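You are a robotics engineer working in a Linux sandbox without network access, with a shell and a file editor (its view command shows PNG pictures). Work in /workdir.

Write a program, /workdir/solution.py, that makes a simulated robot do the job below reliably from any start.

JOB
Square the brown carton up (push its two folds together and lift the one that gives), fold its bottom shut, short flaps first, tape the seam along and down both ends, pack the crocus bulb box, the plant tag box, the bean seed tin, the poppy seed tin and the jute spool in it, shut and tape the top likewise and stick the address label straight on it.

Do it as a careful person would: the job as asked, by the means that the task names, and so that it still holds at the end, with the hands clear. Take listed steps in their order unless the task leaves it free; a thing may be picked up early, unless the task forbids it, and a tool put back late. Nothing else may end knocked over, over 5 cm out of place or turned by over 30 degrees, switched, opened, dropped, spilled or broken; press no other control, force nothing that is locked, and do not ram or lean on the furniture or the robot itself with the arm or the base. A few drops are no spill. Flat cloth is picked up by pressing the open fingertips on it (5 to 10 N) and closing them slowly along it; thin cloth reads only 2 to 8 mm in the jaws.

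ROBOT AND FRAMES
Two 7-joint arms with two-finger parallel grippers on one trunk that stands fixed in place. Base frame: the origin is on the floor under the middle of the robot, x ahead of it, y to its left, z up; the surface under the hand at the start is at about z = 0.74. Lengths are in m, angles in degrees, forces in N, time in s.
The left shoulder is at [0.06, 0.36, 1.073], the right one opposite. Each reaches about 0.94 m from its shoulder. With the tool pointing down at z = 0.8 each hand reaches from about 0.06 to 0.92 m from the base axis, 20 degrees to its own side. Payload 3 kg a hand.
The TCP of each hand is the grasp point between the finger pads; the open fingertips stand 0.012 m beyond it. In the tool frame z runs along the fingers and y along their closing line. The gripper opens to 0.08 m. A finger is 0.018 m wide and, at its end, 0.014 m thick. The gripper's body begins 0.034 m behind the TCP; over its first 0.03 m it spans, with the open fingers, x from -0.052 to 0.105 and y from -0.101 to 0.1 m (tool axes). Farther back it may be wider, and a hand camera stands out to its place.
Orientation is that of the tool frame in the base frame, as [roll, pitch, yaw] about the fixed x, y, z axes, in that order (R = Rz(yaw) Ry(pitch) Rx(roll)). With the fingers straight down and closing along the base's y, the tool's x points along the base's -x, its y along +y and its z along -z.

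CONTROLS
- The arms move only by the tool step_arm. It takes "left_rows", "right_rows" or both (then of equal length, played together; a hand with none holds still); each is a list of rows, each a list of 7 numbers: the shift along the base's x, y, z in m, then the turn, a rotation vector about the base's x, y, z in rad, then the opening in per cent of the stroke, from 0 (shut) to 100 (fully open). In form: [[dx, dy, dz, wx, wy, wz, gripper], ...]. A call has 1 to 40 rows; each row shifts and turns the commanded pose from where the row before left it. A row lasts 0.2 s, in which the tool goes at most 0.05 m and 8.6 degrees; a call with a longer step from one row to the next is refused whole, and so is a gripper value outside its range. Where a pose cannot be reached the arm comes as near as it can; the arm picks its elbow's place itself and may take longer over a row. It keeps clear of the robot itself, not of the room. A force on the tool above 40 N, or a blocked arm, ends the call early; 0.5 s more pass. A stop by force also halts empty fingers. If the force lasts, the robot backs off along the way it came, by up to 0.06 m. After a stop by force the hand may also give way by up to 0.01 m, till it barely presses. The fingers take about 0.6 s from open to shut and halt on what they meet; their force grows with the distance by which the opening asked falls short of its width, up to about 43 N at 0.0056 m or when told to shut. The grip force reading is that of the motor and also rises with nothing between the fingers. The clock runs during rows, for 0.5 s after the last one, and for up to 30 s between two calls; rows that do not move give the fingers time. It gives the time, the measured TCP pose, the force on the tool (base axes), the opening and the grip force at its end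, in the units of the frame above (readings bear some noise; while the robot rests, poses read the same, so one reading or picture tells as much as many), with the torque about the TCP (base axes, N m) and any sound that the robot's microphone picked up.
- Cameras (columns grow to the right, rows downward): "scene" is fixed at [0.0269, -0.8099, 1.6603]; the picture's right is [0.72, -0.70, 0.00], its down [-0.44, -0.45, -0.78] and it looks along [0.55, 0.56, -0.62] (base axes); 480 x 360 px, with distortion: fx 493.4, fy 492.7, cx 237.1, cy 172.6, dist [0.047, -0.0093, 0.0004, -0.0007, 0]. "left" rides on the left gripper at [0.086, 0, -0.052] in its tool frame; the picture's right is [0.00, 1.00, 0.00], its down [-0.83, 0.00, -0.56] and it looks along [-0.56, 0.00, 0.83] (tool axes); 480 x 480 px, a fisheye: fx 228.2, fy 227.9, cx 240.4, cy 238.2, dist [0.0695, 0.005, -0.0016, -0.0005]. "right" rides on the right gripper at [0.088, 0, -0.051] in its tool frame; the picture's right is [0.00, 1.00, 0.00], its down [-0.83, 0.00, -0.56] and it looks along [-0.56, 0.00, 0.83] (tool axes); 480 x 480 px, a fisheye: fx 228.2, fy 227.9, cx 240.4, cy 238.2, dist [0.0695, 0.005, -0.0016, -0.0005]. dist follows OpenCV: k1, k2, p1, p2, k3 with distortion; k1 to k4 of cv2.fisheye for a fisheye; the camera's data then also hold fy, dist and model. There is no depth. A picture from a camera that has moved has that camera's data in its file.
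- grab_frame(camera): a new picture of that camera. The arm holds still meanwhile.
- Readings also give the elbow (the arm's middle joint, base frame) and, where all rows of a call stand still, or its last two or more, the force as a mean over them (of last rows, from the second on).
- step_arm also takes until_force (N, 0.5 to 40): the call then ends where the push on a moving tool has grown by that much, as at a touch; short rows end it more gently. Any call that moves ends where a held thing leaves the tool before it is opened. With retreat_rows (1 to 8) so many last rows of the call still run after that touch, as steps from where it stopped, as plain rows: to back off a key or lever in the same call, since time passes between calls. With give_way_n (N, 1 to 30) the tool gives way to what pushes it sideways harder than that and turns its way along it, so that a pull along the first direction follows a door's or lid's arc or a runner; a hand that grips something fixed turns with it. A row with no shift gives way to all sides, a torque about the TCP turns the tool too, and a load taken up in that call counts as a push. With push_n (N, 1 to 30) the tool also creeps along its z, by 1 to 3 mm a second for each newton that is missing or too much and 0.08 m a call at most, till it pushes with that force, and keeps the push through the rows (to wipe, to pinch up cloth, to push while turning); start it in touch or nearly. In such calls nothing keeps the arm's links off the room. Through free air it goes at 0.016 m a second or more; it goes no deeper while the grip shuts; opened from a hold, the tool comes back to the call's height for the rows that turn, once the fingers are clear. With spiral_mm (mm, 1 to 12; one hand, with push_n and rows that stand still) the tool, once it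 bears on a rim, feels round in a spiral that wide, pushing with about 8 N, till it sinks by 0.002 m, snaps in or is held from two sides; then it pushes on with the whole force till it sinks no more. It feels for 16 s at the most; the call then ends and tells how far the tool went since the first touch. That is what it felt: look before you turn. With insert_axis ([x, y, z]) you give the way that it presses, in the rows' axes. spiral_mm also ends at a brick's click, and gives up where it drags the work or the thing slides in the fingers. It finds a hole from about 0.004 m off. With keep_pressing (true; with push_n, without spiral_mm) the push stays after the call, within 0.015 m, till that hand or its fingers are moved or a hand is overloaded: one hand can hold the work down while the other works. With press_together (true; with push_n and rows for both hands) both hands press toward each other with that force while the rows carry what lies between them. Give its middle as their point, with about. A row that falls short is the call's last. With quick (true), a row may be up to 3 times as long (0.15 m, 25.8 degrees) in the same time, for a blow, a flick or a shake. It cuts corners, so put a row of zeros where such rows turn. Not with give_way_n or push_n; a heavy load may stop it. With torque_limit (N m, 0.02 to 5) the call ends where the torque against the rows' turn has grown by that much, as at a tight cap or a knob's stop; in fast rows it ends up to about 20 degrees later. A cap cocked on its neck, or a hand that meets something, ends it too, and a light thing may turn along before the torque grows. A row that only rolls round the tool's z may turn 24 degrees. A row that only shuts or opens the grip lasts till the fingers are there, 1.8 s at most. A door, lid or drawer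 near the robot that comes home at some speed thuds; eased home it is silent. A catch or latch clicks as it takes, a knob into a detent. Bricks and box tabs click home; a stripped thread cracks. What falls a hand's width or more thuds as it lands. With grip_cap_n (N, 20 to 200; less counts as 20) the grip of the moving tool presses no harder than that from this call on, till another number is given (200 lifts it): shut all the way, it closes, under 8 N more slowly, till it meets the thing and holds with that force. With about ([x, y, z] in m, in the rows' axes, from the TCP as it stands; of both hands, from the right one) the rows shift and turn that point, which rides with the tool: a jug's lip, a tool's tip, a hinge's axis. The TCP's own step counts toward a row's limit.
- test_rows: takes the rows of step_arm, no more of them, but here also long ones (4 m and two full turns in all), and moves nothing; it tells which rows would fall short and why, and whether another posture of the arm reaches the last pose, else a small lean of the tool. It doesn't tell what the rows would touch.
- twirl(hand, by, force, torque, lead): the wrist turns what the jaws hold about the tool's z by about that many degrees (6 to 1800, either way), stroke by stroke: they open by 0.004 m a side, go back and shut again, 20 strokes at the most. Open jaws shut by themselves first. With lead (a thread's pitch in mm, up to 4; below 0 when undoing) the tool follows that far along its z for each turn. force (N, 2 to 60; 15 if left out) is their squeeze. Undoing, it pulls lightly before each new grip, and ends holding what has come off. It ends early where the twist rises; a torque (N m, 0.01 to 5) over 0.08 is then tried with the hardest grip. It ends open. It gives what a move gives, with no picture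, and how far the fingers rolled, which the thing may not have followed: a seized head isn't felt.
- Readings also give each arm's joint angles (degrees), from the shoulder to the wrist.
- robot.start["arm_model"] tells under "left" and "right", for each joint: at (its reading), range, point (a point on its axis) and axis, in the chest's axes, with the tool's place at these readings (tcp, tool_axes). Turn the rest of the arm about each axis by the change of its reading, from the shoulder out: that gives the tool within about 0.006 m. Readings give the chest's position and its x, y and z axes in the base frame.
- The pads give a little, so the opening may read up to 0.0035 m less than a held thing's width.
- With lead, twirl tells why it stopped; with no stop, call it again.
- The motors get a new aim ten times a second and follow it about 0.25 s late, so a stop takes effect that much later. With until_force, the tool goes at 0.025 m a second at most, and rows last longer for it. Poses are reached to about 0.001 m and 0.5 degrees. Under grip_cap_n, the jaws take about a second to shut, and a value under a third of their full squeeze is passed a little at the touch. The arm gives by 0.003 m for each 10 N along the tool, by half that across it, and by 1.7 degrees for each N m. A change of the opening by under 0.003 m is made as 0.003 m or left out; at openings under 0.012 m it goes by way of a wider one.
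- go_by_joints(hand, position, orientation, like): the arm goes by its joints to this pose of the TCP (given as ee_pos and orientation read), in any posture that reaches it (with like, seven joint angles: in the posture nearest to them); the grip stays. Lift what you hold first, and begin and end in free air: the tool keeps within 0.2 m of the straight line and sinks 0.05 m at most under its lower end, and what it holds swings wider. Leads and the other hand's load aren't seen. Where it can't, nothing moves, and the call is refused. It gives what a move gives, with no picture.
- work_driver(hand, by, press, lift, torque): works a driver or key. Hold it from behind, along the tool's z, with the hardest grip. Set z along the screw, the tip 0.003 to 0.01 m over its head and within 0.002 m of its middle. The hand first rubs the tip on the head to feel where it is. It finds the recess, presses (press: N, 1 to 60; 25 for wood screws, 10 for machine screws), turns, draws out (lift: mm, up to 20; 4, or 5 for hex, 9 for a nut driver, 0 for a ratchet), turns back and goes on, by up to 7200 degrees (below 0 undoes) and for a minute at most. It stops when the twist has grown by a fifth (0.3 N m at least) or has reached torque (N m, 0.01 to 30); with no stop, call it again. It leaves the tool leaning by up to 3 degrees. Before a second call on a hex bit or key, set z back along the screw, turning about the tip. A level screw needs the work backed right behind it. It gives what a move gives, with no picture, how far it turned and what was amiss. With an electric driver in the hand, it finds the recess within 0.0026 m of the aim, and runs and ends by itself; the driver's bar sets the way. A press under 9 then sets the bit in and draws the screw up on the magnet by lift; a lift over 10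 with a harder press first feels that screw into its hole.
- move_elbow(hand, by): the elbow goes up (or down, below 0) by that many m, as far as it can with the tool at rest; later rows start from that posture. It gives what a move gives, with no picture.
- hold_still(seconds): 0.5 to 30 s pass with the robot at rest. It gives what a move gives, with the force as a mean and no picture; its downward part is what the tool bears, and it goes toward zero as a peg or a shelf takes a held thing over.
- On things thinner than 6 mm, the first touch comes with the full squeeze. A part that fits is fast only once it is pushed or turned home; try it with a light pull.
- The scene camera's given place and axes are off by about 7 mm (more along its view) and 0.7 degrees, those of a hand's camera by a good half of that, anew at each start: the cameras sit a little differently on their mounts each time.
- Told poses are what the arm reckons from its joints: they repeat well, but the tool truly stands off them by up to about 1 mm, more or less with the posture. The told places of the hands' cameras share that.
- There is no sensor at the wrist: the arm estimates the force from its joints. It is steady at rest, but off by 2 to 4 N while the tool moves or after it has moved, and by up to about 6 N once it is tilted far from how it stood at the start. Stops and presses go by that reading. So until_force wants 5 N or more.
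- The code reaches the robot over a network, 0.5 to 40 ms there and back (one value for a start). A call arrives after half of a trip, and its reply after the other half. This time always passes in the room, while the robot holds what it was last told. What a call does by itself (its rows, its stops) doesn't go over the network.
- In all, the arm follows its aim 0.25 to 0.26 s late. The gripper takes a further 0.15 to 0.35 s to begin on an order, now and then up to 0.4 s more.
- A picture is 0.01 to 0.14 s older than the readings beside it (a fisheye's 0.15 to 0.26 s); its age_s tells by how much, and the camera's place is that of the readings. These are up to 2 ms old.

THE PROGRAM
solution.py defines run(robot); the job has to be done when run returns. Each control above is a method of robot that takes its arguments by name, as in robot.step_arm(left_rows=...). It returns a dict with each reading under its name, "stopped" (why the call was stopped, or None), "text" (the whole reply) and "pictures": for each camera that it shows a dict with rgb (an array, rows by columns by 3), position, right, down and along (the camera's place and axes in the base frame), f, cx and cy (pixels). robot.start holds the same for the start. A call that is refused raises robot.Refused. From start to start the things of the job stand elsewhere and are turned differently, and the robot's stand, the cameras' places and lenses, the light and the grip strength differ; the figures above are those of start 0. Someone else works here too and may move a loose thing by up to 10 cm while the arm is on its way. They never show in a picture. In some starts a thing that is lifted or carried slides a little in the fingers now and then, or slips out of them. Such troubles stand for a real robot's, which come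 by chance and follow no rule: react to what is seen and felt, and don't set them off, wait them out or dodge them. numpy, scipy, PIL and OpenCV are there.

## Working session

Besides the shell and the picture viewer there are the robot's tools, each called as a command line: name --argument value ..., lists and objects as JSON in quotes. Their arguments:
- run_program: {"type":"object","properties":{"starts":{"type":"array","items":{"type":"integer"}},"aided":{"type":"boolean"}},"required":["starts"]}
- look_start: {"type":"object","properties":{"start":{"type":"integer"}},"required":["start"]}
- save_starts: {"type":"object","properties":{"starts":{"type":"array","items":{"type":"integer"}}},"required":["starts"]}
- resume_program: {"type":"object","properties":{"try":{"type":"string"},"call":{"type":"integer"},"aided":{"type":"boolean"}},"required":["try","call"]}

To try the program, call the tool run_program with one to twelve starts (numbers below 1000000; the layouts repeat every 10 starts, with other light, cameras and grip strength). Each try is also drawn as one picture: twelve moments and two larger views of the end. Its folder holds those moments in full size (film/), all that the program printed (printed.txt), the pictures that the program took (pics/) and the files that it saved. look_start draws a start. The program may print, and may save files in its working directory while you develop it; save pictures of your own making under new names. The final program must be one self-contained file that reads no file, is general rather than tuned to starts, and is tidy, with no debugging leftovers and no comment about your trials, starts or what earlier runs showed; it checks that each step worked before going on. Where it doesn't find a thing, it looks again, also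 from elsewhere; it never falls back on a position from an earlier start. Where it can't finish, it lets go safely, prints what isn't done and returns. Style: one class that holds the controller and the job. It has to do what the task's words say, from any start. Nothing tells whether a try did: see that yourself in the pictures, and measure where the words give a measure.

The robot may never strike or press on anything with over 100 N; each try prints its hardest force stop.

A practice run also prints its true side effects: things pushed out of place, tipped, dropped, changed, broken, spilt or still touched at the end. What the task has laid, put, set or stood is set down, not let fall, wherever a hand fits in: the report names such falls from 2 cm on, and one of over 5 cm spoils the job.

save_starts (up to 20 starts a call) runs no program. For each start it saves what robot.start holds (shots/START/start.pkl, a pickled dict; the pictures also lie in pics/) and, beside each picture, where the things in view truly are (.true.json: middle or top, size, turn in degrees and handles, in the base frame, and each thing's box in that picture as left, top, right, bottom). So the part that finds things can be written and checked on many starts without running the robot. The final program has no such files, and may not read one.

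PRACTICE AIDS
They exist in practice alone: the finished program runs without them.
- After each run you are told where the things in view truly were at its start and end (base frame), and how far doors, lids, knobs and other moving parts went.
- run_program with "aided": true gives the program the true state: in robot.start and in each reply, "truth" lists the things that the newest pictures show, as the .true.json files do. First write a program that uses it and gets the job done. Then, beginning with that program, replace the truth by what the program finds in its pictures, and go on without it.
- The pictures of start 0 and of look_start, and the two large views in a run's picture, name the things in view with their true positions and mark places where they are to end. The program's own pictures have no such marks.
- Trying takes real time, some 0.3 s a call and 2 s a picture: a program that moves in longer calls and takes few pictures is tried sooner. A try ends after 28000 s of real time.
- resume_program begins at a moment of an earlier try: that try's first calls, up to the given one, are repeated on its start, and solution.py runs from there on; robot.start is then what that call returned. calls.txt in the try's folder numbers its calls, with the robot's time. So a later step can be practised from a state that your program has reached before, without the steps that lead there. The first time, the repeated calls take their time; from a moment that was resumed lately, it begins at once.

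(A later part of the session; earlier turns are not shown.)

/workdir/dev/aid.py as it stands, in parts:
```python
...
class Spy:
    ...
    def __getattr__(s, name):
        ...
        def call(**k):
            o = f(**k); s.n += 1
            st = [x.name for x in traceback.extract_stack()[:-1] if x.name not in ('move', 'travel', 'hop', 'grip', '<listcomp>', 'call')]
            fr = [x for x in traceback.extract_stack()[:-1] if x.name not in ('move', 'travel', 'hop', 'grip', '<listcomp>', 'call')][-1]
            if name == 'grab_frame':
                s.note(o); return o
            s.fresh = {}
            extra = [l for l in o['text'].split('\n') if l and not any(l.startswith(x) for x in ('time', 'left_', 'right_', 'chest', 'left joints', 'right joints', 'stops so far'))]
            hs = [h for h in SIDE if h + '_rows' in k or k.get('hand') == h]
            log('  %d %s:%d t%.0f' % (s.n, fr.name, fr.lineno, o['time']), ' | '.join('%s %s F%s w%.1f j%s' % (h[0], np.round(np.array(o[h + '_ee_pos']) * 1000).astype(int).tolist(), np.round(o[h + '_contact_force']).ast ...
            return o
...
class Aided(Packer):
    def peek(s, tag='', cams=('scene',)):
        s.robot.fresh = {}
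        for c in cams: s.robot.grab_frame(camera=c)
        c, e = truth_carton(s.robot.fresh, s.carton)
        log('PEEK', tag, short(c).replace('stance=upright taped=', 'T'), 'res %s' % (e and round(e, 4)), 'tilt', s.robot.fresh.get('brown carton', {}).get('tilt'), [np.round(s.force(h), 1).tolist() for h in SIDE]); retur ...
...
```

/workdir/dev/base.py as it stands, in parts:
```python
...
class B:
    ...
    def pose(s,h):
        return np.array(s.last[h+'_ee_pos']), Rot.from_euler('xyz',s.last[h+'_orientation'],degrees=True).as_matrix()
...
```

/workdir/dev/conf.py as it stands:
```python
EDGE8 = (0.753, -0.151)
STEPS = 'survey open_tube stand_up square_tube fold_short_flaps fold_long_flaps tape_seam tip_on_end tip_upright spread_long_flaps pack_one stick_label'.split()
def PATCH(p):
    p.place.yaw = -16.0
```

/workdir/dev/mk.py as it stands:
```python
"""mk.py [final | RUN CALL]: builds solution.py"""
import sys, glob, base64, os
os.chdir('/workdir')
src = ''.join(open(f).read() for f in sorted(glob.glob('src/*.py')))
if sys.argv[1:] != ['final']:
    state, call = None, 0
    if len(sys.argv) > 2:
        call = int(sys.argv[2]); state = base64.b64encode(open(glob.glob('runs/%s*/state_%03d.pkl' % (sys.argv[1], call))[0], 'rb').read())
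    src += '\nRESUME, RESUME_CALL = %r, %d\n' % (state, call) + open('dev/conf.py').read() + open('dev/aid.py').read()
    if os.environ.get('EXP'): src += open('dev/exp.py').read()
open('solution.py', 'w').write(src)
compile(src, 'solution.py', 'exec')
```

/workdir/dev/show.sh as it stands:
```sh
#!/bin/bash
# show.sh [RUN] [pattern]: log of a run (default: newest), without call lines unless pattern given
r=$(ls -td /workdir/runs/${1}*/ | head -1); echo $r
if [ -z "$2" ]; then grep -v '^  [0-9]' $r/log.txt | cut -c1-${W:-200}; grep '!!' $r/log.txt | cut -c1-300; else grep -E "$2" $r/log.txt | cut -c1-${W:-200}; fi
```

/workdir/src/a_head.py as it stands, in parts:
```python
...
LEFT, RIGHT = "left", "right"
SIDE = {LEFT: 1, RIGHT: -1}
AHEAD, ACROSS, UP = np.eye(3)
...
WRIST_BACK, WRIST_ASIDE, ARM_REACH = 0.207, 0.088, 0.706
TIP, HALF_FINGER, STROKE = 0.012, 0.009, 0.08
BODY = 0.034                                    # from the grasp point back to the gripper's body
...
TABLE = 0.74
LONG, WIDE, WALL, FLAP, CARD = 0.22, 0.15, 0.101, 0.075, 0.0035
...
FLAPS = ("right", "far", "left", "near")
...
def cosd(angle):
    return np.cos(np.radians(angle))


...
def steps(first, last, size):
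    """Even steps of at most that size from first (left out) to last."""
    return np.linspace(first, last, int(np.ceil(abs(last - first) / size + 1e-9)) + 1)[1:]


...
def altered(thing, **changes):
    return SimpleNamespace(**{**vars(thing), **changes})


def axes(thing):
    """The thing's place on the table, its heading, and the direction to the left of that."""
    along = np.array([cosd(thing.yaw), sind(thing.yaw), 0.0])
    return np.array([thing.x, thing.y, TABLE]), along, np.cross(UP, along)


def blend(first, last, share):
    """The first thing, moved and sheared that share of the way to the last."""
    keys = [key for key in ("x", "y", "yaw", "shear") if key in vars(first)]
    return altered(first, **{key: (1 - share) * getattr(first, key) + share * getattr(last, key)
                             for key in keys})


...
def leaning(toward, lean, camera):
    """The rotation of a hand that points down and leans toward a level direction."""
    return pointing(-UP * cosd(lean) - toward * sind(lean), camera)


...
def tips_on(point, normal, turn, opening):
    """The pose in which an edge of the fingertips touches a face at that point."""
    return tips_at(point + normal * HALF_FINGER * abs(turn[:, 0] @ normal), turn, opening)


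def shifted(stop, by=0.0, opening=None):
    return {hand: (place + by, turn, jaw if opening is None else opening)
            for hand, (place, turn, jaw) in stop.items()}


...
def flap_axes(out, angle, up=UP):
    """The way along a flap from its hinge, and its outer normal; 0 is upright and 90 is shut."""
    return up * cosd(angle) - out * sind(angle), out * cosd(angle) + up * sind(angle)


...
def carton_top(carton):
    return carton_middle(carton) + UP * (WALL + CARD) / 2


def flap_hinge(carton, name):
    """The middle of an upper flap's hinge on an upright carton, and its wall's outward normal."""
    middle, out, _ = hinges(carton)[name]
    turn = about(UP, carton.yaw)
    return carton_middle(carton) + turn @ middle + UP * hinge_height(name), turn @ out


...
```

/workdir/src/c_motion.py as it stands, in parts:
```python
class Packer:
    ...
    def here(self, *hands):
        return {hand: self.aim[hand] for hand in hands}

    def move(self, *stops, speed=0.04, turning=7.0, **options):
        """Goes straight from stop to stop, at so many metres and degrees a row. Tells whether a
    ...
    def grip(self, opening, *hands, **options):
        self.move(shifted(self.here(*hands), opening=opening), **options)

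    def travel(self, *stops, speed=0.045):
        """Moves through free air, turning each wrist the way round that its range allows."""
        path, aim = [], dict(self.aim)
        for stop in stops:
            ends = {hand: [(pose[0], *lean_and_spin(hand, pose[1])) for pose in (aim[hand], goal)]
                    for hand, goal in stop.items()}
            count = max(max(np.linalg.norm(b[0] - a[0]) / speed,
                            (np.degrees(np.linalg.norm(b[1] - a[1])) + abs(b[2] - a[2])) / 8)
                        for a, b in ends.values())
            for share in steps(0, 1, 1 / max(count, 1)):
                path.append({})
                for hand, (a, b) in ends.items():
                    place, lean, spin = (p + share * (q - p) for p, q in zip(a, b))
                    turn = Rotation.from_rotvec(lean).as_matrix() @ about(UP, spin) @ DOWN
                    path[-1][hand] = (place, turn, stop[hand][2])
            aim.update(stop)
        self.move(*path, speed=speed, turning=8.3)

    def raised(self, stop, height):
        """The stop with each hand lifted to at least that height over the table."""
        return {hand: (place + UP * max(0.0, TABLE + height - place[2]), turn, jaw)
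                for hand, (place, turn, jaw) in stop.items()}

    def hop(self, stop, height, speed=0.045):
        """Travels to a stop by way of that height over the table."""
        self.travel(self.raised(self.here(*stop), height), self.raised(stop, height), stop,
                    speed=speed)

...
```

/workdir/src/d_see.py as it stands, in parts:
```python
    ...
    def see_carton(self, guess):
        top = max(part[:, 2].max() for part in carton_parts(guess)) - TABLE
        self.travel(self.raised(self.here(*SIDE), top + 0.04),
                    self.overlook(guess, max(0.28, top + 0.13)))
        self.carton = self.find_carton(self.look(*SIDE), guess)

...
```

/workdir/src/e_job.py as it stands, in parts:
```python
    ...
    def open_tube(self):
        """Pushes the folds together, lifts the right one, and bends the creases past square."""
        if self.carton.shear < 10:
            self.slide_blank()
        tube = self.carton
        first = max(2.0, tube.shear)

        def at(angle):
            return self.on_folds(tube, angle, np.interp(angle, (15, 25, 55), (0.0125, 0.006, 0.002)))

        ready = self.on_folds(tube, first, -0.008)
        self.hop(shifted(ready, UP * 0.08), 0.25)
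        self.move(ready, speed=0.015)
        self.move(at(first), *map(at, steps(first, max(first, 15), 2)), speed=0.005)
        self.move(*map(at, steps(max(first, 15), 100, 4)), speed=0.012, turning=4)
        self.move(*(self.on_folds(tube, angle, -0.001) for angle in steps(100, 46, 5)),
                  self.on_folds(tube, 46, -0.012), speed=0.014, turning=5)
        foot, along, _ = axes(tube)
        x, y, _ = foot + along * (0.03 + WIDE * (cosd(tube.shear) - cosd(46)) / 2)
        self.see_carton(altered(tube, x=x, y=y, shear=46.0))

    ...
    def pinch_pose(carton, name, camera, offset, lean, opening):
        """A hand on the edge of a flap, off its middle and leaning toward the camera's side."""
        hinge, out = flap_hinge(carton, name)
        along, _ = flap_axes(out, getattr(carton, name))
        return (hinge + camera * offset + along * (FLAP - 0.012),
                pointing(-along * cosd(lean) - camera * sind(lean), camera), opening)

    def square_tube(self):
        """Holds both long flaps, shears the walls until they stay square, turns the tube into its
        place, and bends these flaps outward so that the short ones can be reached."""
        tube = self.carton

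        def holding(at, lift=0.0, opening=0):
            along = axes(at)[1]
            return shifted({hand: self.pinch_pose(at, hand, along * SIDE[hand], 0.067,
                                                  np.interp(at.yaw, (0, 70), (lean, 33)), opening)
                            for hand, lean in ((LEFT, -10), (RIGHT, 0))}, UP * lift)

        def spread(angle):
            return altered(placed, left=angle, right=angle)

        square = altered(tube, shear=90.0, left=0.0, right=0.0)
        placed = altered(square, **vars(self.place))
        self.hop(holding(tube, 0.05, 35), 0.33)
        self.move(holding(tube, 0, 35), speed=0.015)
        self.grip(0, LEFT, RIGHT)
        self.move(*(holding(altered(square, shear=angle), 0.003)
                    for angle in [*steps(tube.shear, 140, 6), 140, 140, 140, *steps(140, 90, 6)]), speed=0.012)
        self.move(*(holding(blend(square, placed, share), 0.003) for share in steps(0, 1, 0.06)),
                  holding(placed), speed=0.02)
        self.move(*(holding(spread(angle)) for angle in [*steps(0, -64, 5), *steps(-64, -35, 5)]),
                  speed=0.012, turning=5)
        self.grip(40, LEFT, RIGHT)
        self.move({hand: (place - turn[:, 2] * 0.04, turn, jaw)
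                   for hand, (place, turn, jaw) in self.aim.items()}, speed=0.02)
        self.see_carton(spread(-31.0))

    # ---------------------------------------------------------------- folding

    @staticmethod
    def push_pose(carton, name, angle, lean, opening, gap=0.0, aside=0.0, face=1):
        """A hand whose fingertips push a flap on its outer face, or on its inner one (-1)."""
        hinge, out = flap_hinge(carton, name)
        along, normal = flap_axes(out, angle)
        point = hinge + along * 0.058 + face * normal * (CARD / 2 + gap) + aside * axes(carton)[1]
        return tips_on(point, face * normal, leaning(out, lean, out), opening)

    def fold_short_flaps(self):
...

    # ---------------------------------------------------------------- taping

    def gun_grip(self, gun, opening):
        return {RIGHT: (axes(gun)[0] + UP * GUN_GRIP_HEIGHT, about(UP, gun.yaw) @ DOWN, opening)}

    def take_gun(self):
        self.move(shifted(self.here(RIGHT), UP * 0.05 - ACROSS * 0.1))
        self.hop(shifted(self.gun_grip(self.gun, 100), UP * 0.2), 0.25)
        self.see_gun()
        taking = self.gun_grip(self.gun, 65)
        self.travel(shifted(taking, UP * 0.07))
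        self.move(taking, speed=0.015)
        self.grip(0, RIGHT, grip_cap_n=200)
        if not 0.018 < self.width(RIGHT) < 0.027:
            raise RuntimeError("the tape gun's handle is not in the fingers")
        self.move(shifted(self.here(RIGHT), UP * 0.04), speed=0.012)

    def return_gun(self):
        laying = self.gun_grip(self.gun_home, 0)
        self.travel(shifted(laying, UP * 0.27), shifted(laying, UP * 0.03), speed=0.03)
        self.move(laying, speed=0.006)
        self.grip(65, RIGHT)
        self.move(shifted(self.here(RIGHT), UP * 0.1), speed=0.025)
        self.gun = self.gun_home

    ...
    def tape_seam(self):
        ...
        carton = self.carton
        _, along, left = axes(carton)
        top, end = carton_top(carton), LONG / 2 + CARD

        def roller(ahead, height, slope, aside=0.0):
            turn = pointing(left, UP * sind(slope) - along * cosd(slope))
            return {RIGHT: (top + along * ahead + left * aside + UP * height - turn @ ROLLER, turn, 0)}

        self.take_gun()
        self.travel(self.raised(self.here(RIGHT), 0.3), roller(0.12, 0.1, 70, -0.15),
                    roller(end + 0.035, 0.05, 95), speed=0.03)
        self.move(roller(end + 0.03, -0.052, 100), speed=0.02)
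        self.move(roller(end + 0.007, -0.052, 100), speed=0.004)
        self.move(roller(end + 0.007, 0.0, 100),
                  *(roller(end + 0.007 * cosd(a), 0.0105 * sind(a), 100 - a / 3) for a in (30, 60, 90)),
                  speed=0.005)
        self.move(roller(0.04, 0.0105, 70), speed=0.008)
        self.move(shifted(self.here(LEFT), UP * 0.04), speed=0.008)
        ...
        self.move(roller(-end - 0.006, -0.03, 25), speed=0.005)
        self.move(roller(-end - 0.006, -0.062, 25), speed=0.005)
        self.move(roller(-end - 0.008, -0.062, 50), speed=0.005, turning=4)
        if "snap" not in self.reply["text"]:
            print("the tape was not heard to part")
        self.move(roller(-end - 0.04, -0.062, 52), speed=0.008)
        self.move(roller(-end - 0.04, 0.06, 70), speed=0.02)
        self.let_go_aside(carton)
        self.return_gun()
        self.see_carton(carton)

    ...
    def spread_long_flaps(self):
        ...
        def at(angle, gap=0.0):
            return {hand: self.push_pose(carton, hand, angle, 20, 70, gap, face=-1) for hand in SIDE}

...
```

```bash
cd /workdir
python3 - <<'EOF'
p='/workdir/src/e_job.py'; s=open(p).read()
i=s.index('    def square_tube(self):'); j=s.index('    # ---------------------------------------------------------------- taping')
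s=s[:i]+'''    def square_tube(self):
        """Holds both long flaps, shears the walls until they stay square, turns the tube into its
        place, and bends these flaps outward so that the short ones can be reached."""
        tube = self.carton
        end = 1 if tube.yaw > 45 else -1

        def holding(at, lift=0.0, opening=0):
            along = axes(at)[1]
            lean = np.interp(0.134 + end * WIDE * cosd(at.shear), (0.04, 0.13), (33, 0))
            if end > 0 and at.shear <= 90:
                leans = {LEFT: np.interp(at.yaw, (0, 70), (-10, 0)), RIGHT: 0}
            else:
                leans = {LEFT: lean, RIGHT: lean}
            return shifted({hand: self.pinch_pose(at, hand, along * side * end, 0.067, leans[hand], opening)
                            for hand, side in SIDE.items()}, UP * lift)

        def sheared(first, last):
            return [holding(altered(square, shear=angle), 0.003) for angle in steps(first, last, 6)]

        def spread(angle):
            return altered(placed, left=angle, right=angle)

        square = altered(tube, shear=90.0, left=0.0, right=0.0)
        placed = altered(square, **vars(self.place))
        self.hop(holding(tube, 0.05, 35), 0.33)
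        self.move(holding(tube, 0, 35), speed=0.015)
        self.grip(0, LEFT, RIGHT)
        self.move(*sheared(tube.shear, 134), speed=0.012)
        self.wait(25)
        self.move(*sheared(134, 90), speed=0.012)
        self.move(*(holding(blend(square, placed, share), 0.003) for share in steps(0, 1, 0.06)),
                  holding(placed), speed=0.02)
        self.move(*(holding(spread(angle)) for angle in steps(0, -62, 5)), speed=0.012, turning=5)
        self.wait(5)
        self.move(*(holding(spread(angle)) for angle in steps(-62, -35, 5)), speed=0.012, turning=5)
        self.grip(40, LEFT, RIGHT)
        self.move({hand: (place - turn[:, 2] * 0.04, turn, jaw)
                   for hand, (place, turn, jaw) in self.aim.items()}, speed=0.02)
        self.see_carton(spread(-33.0))

    # ---------------------------------------------------------------- folding

    @staticmethod
    def push_pose(carton, name, angle, radius, lean, opening, gap=0.0, face=1):
        """A hand whose fingertips push a flap on its outer face, or on its inner one (-1)."""
        hinge, out = flap_hinge(carton, name)
        along, normal = flap_axes(out, angle)
        point = hinge + along * radius + face * normal * (CARD / 2 + gap)
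        return tips_on(point, face * normal, leaning(out, lean, out), opening)

    def fold_short_flaps(self):
        """Folds both short flaps in at once, and holds them past shut until they stay down."""
        carton = self.carton
        first = min(carton.near, carton.far)

        def at(angle, gap=0.0):
            radius = np.interp(angle, (80, 125), (0.058, 0.038))
            lean = np.interp(angle, (0, 70, 125), (0, 14, 6))
            return {hand: self.push_pose(carton, name, angle, radius, lean, 0, gap)
                    for hand, name in ((LEFT, "near"), (RIGHT, "far"))}

        above = self.raised(at(first, 0.018), carton_top(carton)[2] - TABLE + 0.16)
        self.swing(RIGHT, above[RIGHT], ELBOW_OUT)
        self.travel(above)
        self.move(at(first, 0.018), speed=0.025)
        self.move(*map(at, [first, *steps(first, 135, 8)]), speed=0.01)
        self.peek('pressed')
        self.wait(28)
        self.move(*map(at, steps(135, 80, 10)), speed=0.01)
        self.see_carton(altered(carton, near=86.0, far=86.0))

    def fold_long_flaps(self):
        """Folds both long flaps over the short ones, and holds them shut until they lean in."""
        carton = self.carton
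        first = min(carton.left, carton.right)

        def at(angle, gap=0.0):
            lean = np.interp(angle, (-78, -25, 90), (80, 35, 35))
            return {hand: self.push_pose(carton, hand, angle, 0.055, lean, 80, gap) for hand in SIDE}

        ready = at(first, 0.014)
        self.hop({hand: (place + axes(carton)[2] * SIDE[hand] * 0.04, turn, jaw)
                  for hand, (place, turn, jaw) in ready.items()}, carton_top(carton)[2] - TABLE + 0.12)
        self.move(ready, speed=0.015)
        self.move(*map(at, [first, *steps(first, 0, 8)]), speed=0.009, turning=6); self.peek(0)
        self.move(*map(at, steps(0, 20, 8)), speed=0.009, turning=6); self.peek(20)
        self.move(*map(at, steps(20, 90, 8)), at(90, -0.004), speed=0.009, turning=6); self.peek(90)
        self.wait(28)
        self.move(*map(at, steps(90, 45, 8)), speed=0.01)
        self.see_carton(altered(carton, left=60.0, right=60.0))

'''+s[j:]
s=s.replace('''        self.move(*map(at, steps(max(first, 15), 100, 4)), speed=0.012, turning=4)
''','''        self.move(*map(at, steps(max(first, 15), 100, 4)), speed=0.012, turning=4)
        self.wait(5)
''')
s=s.replace("self.push_pose(carton, hand, angle, 20, 70, gap, face=-1)","self.push_pose(carton, hand, angle, 0.058, 20, 70, gap, face=-1)")
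s=s.replace('''        self.move(shifted(self.here(RIGHT), UP * 0.05 - ACROSS * 0.1))
        self.hop(shifted(self.gun_grip(self.gun, 100), UP * 0.2), 0.25)''','''        self.hop(shifted(self.gun_grip(self.gun, 100), UP * 0.2), 0.25)''')
s=s.replace('''        self.take_gun()
        self.travel(self.raised(self.here(RIGHT), 0.3), roller''','''        holding = {LEFT: tips_on(top - along * 0.085 - UP * 0.0055, UP, leaning(-along, 20, -along), 35)}
        self.travel(shifted(holding, UP * 0.09))
        self.move(holding, speed=0.007)
        self.peek('held')
        self.take_gun()
        self.travel(self.raised(self.here(RIGHT), 0.3), roller''')
s=s.replace('''        self.return_gun()
        self.see_carton(carton)''','''        self.return_gun()
        self.see_carton(altered(carton, **dict.fromkeys(FLAPS, 90.0)))''')
open(p,'w').write(s)
p='/workdir/src/c_motion.py'; s=open(p).read()
s=s.replace('''    def travel(self''','''    def wait(self, seconds):
        self.reply = self.robot.hold_still(seconds=seconds)

    def swing(self, hand, pose, posture):
        """Goes to a pose in free air with the arm's joints near the given angles."""
        turn = Rotation.from_matrix(pose[1]).as_euler("xyz", degrees=True)
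        self.reply = self.robot.go_by_joints(hand=hand, position=pose[0].tolist(),
                                             orientation=turn.tolist(), like=posture)
        self.aim[hand] = (*pose[:2], self.aim[hand][2])

    def travel(self''')
open(p,'w').write(s)
p='/workdir/src/a_head.py'; s=open(p).read()
s=s.replace('''TIP, HALF_FINGER''','''ELBOW_OUT = [-18, 51, 56, 66, -41, 82, -133]     # the right arm reaching round the left one
TIP, HALF_FINGER''',1)
open(p,'w').write(s)
EOF
sed -i "s/'move', 'travel', 'hop', 'grip',/'move', 'travel', 'hop', 'grip', 'wait', 'swing',/g" dev/aid.py
python3 dev/mk.py 046 25
```

```text
(no output)
```

resume_program --try "046_start6" --call 25 --aided true

```text
start 6: the program ran to its end; ended at 167 s after 33 calls; force stops 1, the hardest at 44 N; side effects: seed carton is still touched; seed carton back is still touched; seed carton back bottom is still touched; seed carton front bottom is still touched; picture: runs/053_start6/film.png
truly, at the start (base frame, m): brown carton middle [0.626, -0.173, 0.742], turned -84.0 degrees; crocus bulb box middle [0.869, -0.008, 0.76], turned -49.0 degrees; brown carton inside top [0.582, -0.178, 0.818], turned -84.0 degrees; plant tag box middle [0.745, 0.189, 0.752], turned 18.0 degrees; bean seed tin middle [0.597, 0.163, 0.756], turned 68.0 degrees; poppy seed tin middle [0.841, 0.138, 0.754], turned 164.0 degrees; jute spool middle [0.836, -0.171, 0.76], turned 46.0 degrees; address label middle [0.922, -0.396, 0.815], turned -90.0 degrees; brown carton back bottom flap middle [0.554, -0.332, 0.751], turned to 0.0 degrees (shut 90.0, open 0.0); brown carton front bottom flap middle [0.538, -0.183, 0.742], turned to 0.0 degrees (shut 90.0, open 0.0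); brown carton left bottom flap middle [0.538, -0.147, 0.748], turned to 0.0 degrees (shut 90.0, open 0.0); brown carton back wall middle [0.642, -0.322, 0.751], turned to 178.0 degrees (shut 90.0, open 0.0); brown carton left top flap middle [0.707, -0.129, 0.748], turned to 0.0 degrees (shut 90.0, open 0.0); brown carton left wall middle [0.622, -0.138, 0.748], turned to 2.0 degrees (shut 90.0, open 0.0); brown carton right wall middle [0.646, -0.357, 0.744], turned to 2.0 degrees (shut 90.0, open 0.0); brown carton front top flap middle [0.714, -0.163, 0.742], turned to 0.0 degrees (shut 90.0, open 0.0)
truly, at the end (base frame, m): brown carton middle [0.678, -0.067, 0.925], turned 165.0 degrees; crocus bulb box middle [0.869, -0.008, 0.76], turned -49.0 degrees; bean seed tin middle [0.597, 0.163, 0.756], turned 68.0 degrees; jute spool middle [0.836, -0.171, 0.76], turned 46.0 degrees; address label middle [0.922, -0.396, 0.815], turned -90.0 degrees; brown carton back bottom flap middle [0.621, -0.227, 1.01], turned to -24.1 degrees (shut 90.0, open 0.0); brown carton front bottom flap middle [0.682, -0.052, 1.01], turned to -25.5 degrees (shut 90.0, open 0.0); brown carton back wall middle [0.625, -0.212, 0.925], turned to 94.8 degrees (shut 90.0, open 0.0); brown carton right bottom flap middle [0.579, -0.122, 0.979], turned to 78.1 degrees (shut 90.0, open 0.0); brown carton left bottom flap middle [0.724, -0.157, 0.981], turned to 77.0 degrees (shut 90.0, open 0.0); brown carton front top flap middle [0.678, -0.068, 0.836], turned to 0.8 degrees (shut 90.0, open 0.0); brown carton back top flap middle [0.626, -0.211, 0.836], turned to 0.9 degrees (shut 90.0, open 0.0); brown carton right wall middle [0.544, -0.11, 0.925], turned to 85.2 degrees (shut 90.0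, open 0.0); brown carton right top flap middle [0.544, -0.109, 0.84], turned to 0.0 degrees (shut 90.0, open 0.0); brown carton left top flap middle [0.76, -0.17, 0.841], turned to 0.0 degrees (shut 90.0, open 0.0); carton leaflet middle [1.057, 0.015, 0.873], turned -89.0 degrees
truly, parts that move: brown carton back bottom flap turns from 90 (shut) to 0 (open) degrees: 0 at the start, -61.5 to 0.7 on the way, -24.1 at the end; brown carton front bottom flap turns from 90 (shut) to 0 (open) degrees: 0 at the start, -60.6 to 1 on the way, -25.5 at the end; brown carton left bottom flap turns from 90 (shut) to 0 (open) degrees: 0 at the start, 0 to 128 on the way, 77 at the end; brown carton back wall turns from 90 (shut) to 0 (open) degrees: 178 at the start, 46.8 to 178 on the way, 94.8 at the end; brown carton left top flap turns from 90 (shut) to 0 (open) degrees: 0 at the start, 0 to 0 on the way, 0 at the end; brown carton left wall turns from 90 (shut) to 0 (open) degrees: 2 at the start, 2 to 133.2 on the way, 85.2 at the end; brown carton right wall turns from 90 (shut) to 0 (open) degrees: 2 at the start, 2 to 133.2 on the way, 85.2 at the end; brown carton front top flap turns from 90 (shut) to 0 (open) degrees: 0 at the start, 0 to 2.1 on the way, 0.8 at the end
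```

```bash
cd /workdir; dev/show.sh;  dev/show.sh '' '^  [0-9]' | tail -12
```

```text
/workdir/runs/053_start6/
STEP square_tube call 25
SEE x=0.6415 y=-0.1411 yaw=-16.1 shear=90.6 stance=upright taped=False right=-33.9 far=0.0 left=-33.4 near=-0.0 res 0.0019  off 1.5 -1.1 -0.1
STEP fold_short_flaps call 40
PEEK pressed x=0.6425 y=-0.1406 yaw=-15.8 shear=90.0 TFalse right=-33.9 far=127.7 left=-40.0 near=129.2 res 0.0013 tilt 90 [[2.2, -0.4, 6.5], [-6.8, 3.6, 7.1]]
SEE x=0.6416 y=-0.1415 yaw=-15.9 shear=89.8 stance=upright taped=False right=-33.9 far=77.2 left=-33.4 near=78.3 res 0.0019  off 0.1 -0.4 0.2
STEP fold_long_flaps call 50
PEEK 0 x=0.6454 y=-0.1431 yaw=-15.9 shear=87.4 TFalse right=-24.6 far=77.1 left=-26.1 near=78.1 res 0.0613 tilt 90 [[1.0, 4.4, 0.7], [-2.0, -0.9, -0.9]]
EXC   File "solution.py", line 1064, in g
    try: return f(s, *a, **k)
                ~^^^^^^^^^^^^
  File "solution.py", line 614, in fold_long_flaps
    self.move(*map(at, steps(0, 20, 8)), speed=0.009, turning=6); self.peek(20)
    ~~~~~~~~~^^^^^^^^^^^^^^^^^^^^^^^^^^^^^^^^^^^^^^^^^^^^^^^^^^^
  File "solution.py", line 305, in move
    raise RuntimeError(f"a move ended early ({stopped or 'out of reach'})")
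RuntimeError: a move ended early (stopped in row 3 (left hand): the force on the tool passed its limit at 44 N (the readings are from after the stop); the commanded pose is now the measured one)

END 58
  55 fold_long_flaps:614 t167 l [676,-51,980] F[2,5,1] w63.7 j[-3,43,40,86,11,52,-85] | r [620,-227,980] F[0,-1,-1] w64.2 j[-71,42,81,130,-17,30,-59] !! ['stopped in row 3 (left hand): the force on the tool passed its limit at 44 N (the readings are from after the stop); the commanded pose is now th
  38 see_carton:378 t114 l [641,-22,1117] F[-2,-1,1] w80.0 j[12,28,29,76,-12,78,-50] | r [642,-259,1118] F[-1,2,2] w80.0 j[-63,33,88,103,-34,78,-57] 
  41 fold_short_flaps:591 t117 r [777,-180,1078] F[-1,0,1] w80.0 j[-15,48,53,61,-37,86,-135] 
  42 fold_short_flaps:592 t120 l [506,-104,1077] F[0,-1,1] w0.0 j[26,17,23,97,-8,66,36] | r [776,-180,1078] F[0,2,0] w0.0 j[-15,48,53,61,-37,86,-136] 
  43 fold_short_flaps:593 t121 l [506,-104,982] F[0,-1,2] w0.0 j[26,22,22,104,-11,54,37] | r [776,-179,983] F[0,1,1] w0.0 j[-18,51,50,71,-38,75,-133] 
  44 fold_short_flaps:594 t126 l [567,-120,907] F[2,0,6] w0.0 j[29,35,17,97,-19,43,40] | r [716,-161,906] F[-7,4,7] w0.0 j[-30,61,66,85,-51,74,-122] 
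  46 fold_short_flaps:596 t154  
  47 fold_short_flaps:597 t156 l [587,-126,936] F[0,0,0] w0.0 j[30,33,15,97,-22,40,42] | r [696,-158,936] F[0,1,1] w0.0 j[-30,60,68,84,-45,82,-124] 
  48 see_carton:378 t159 l [642,-22,1110] F[0,-1,1] w79.6 j[11,29,29,77,-12,77,-50] | r [642,-261,1110] F[0,2,0] w80.0 j[-61,25,82,104,-26,74,-62] 
  51 fold_long_flaps:610 t162 l [690,26,957] F[0,-1,2] w63.7 j[-15,45,44,90,18,53,-98] | r [592,-310,957] F[0,2,0] w63.9 j[-87,52,82,136,-18,30,-70] 
  52 fold_long_flaps:612 t163 l [679,-12,957] F[-1,2,0] w63.7 j[-12,46,44,90,18,50,-96] | r [604,-272,957] F[0,3,0] w63.9 j[-80,51,81,135,-18,27,-67] 
  53 fold_long_flaps:613 t165 l [668,-53,981] F[1,4,1] w63.7 j[-4,43,41,87,12,51,-86] | r [616,-231,980] F[-2,-1,-1] w63.9 j[-73,42,82,132,-17,30,-59] 
  55 fold_long_flaps:614 t167 l [676,-51,980] F[2,5,1] w63.7 j[-3,43,40,86,11,52,-85] | r [620,-227,980] F[0,-1,-1] w64.2 j[-71,42,81,130,-17,30,-59] !! ['stopped in row 3 (left hand): the force on th
```

```bash
cd /workdir; ls; ls src dev runs | head -120
```

```text
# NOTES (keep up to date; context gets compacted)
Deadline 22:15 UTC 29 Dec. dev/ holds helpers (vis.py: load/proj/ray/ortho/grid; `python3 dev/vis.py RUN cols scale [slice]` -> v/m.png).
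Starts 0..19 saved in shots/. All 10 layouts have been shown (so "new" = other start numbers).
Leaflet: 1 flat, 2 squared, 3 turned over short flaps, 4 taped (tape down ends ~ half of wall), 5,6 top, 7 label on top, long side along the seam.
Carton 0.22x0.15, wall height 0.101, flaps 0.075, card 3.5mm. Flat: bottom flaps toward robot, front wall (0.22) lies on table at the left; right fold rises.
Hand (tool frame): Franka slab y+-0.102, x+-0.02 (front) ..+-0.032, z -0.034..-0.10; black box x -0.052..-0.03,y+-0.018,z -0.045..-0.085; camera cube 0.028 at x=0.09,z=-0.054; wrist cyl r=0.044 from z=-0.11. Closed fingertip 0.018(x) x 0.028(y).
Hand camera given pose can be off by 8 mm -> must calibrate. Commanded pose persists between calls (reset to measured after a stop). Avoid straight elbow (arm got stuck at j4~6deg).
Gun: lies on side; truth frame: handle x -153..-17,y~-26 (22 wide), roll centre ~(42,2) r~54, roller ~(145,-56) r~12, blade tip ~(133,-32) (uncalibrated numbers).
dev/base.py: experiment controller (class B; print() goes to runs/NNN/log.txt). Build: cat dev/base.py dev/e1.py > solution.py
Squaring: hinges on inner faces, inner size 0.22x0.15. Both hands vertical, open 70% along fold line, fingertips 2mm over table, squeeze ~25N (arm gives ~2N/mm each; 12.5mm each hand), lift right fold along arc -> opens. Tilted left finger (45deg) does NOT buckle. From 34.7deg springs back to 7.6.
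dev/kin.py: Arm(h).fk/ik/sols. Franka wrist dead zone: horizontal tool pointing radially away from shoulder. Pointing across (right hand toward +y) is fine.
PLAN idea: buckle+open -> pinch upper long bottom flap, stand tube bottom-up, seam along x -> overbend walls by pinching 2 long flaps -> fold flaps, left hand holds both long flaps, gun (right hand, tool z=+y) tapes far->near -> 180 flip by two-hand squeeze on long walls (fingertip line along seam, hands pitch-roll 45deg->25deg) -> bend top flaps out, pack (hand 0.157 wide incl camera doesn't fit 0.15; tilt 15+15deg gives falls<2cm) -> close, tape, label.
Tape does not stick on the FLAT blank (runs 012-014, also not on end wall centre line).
NO time creep seen (run 018; run 017 was propped by finger). Wall springback lying: max 34.7->7.6, 79.6->25.5, 109->46.8. Forces 1-3 N after buckle. Opening to 79 w left tilt 26 works (015), to 109 by lifting left side (016, end state call 38).
dev
pics
runs
shots
solution.py
src
start0
v
dev:
aid.py
base.py
conf.py
e1.py
exp.py
k1.py
kin.py
last.sh
lay.py
lib.py
mk.py
show.sh
vis.py

runs:
002_start9
003_start0
004_start0
005_start0
006_start6
007_start6
008_start6
009_start6
010_start6
011_start6
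012_start6
013_start6
014_start6
015_start6
016_start6
017_start6
018_start6
019_start6
020_start6
021_start6
022_start6
023_start6
024_start6
025_start6
026_start6
027_start6
028_start6
029_start6
030_start6
031_start6
032_start6
033_start6
034_start6
035_start6
036_start6
037_start6
038_start6
039_start6
040_start6
041_start6
042_start6
043_start6
044_start6
045_start6
046_start6
047_start6
048_start6
049_start6
050_start6
051_start6
052_start6
053_start6

src:
a_head.py
c_motion.py
d_see.py
e_job.py
```

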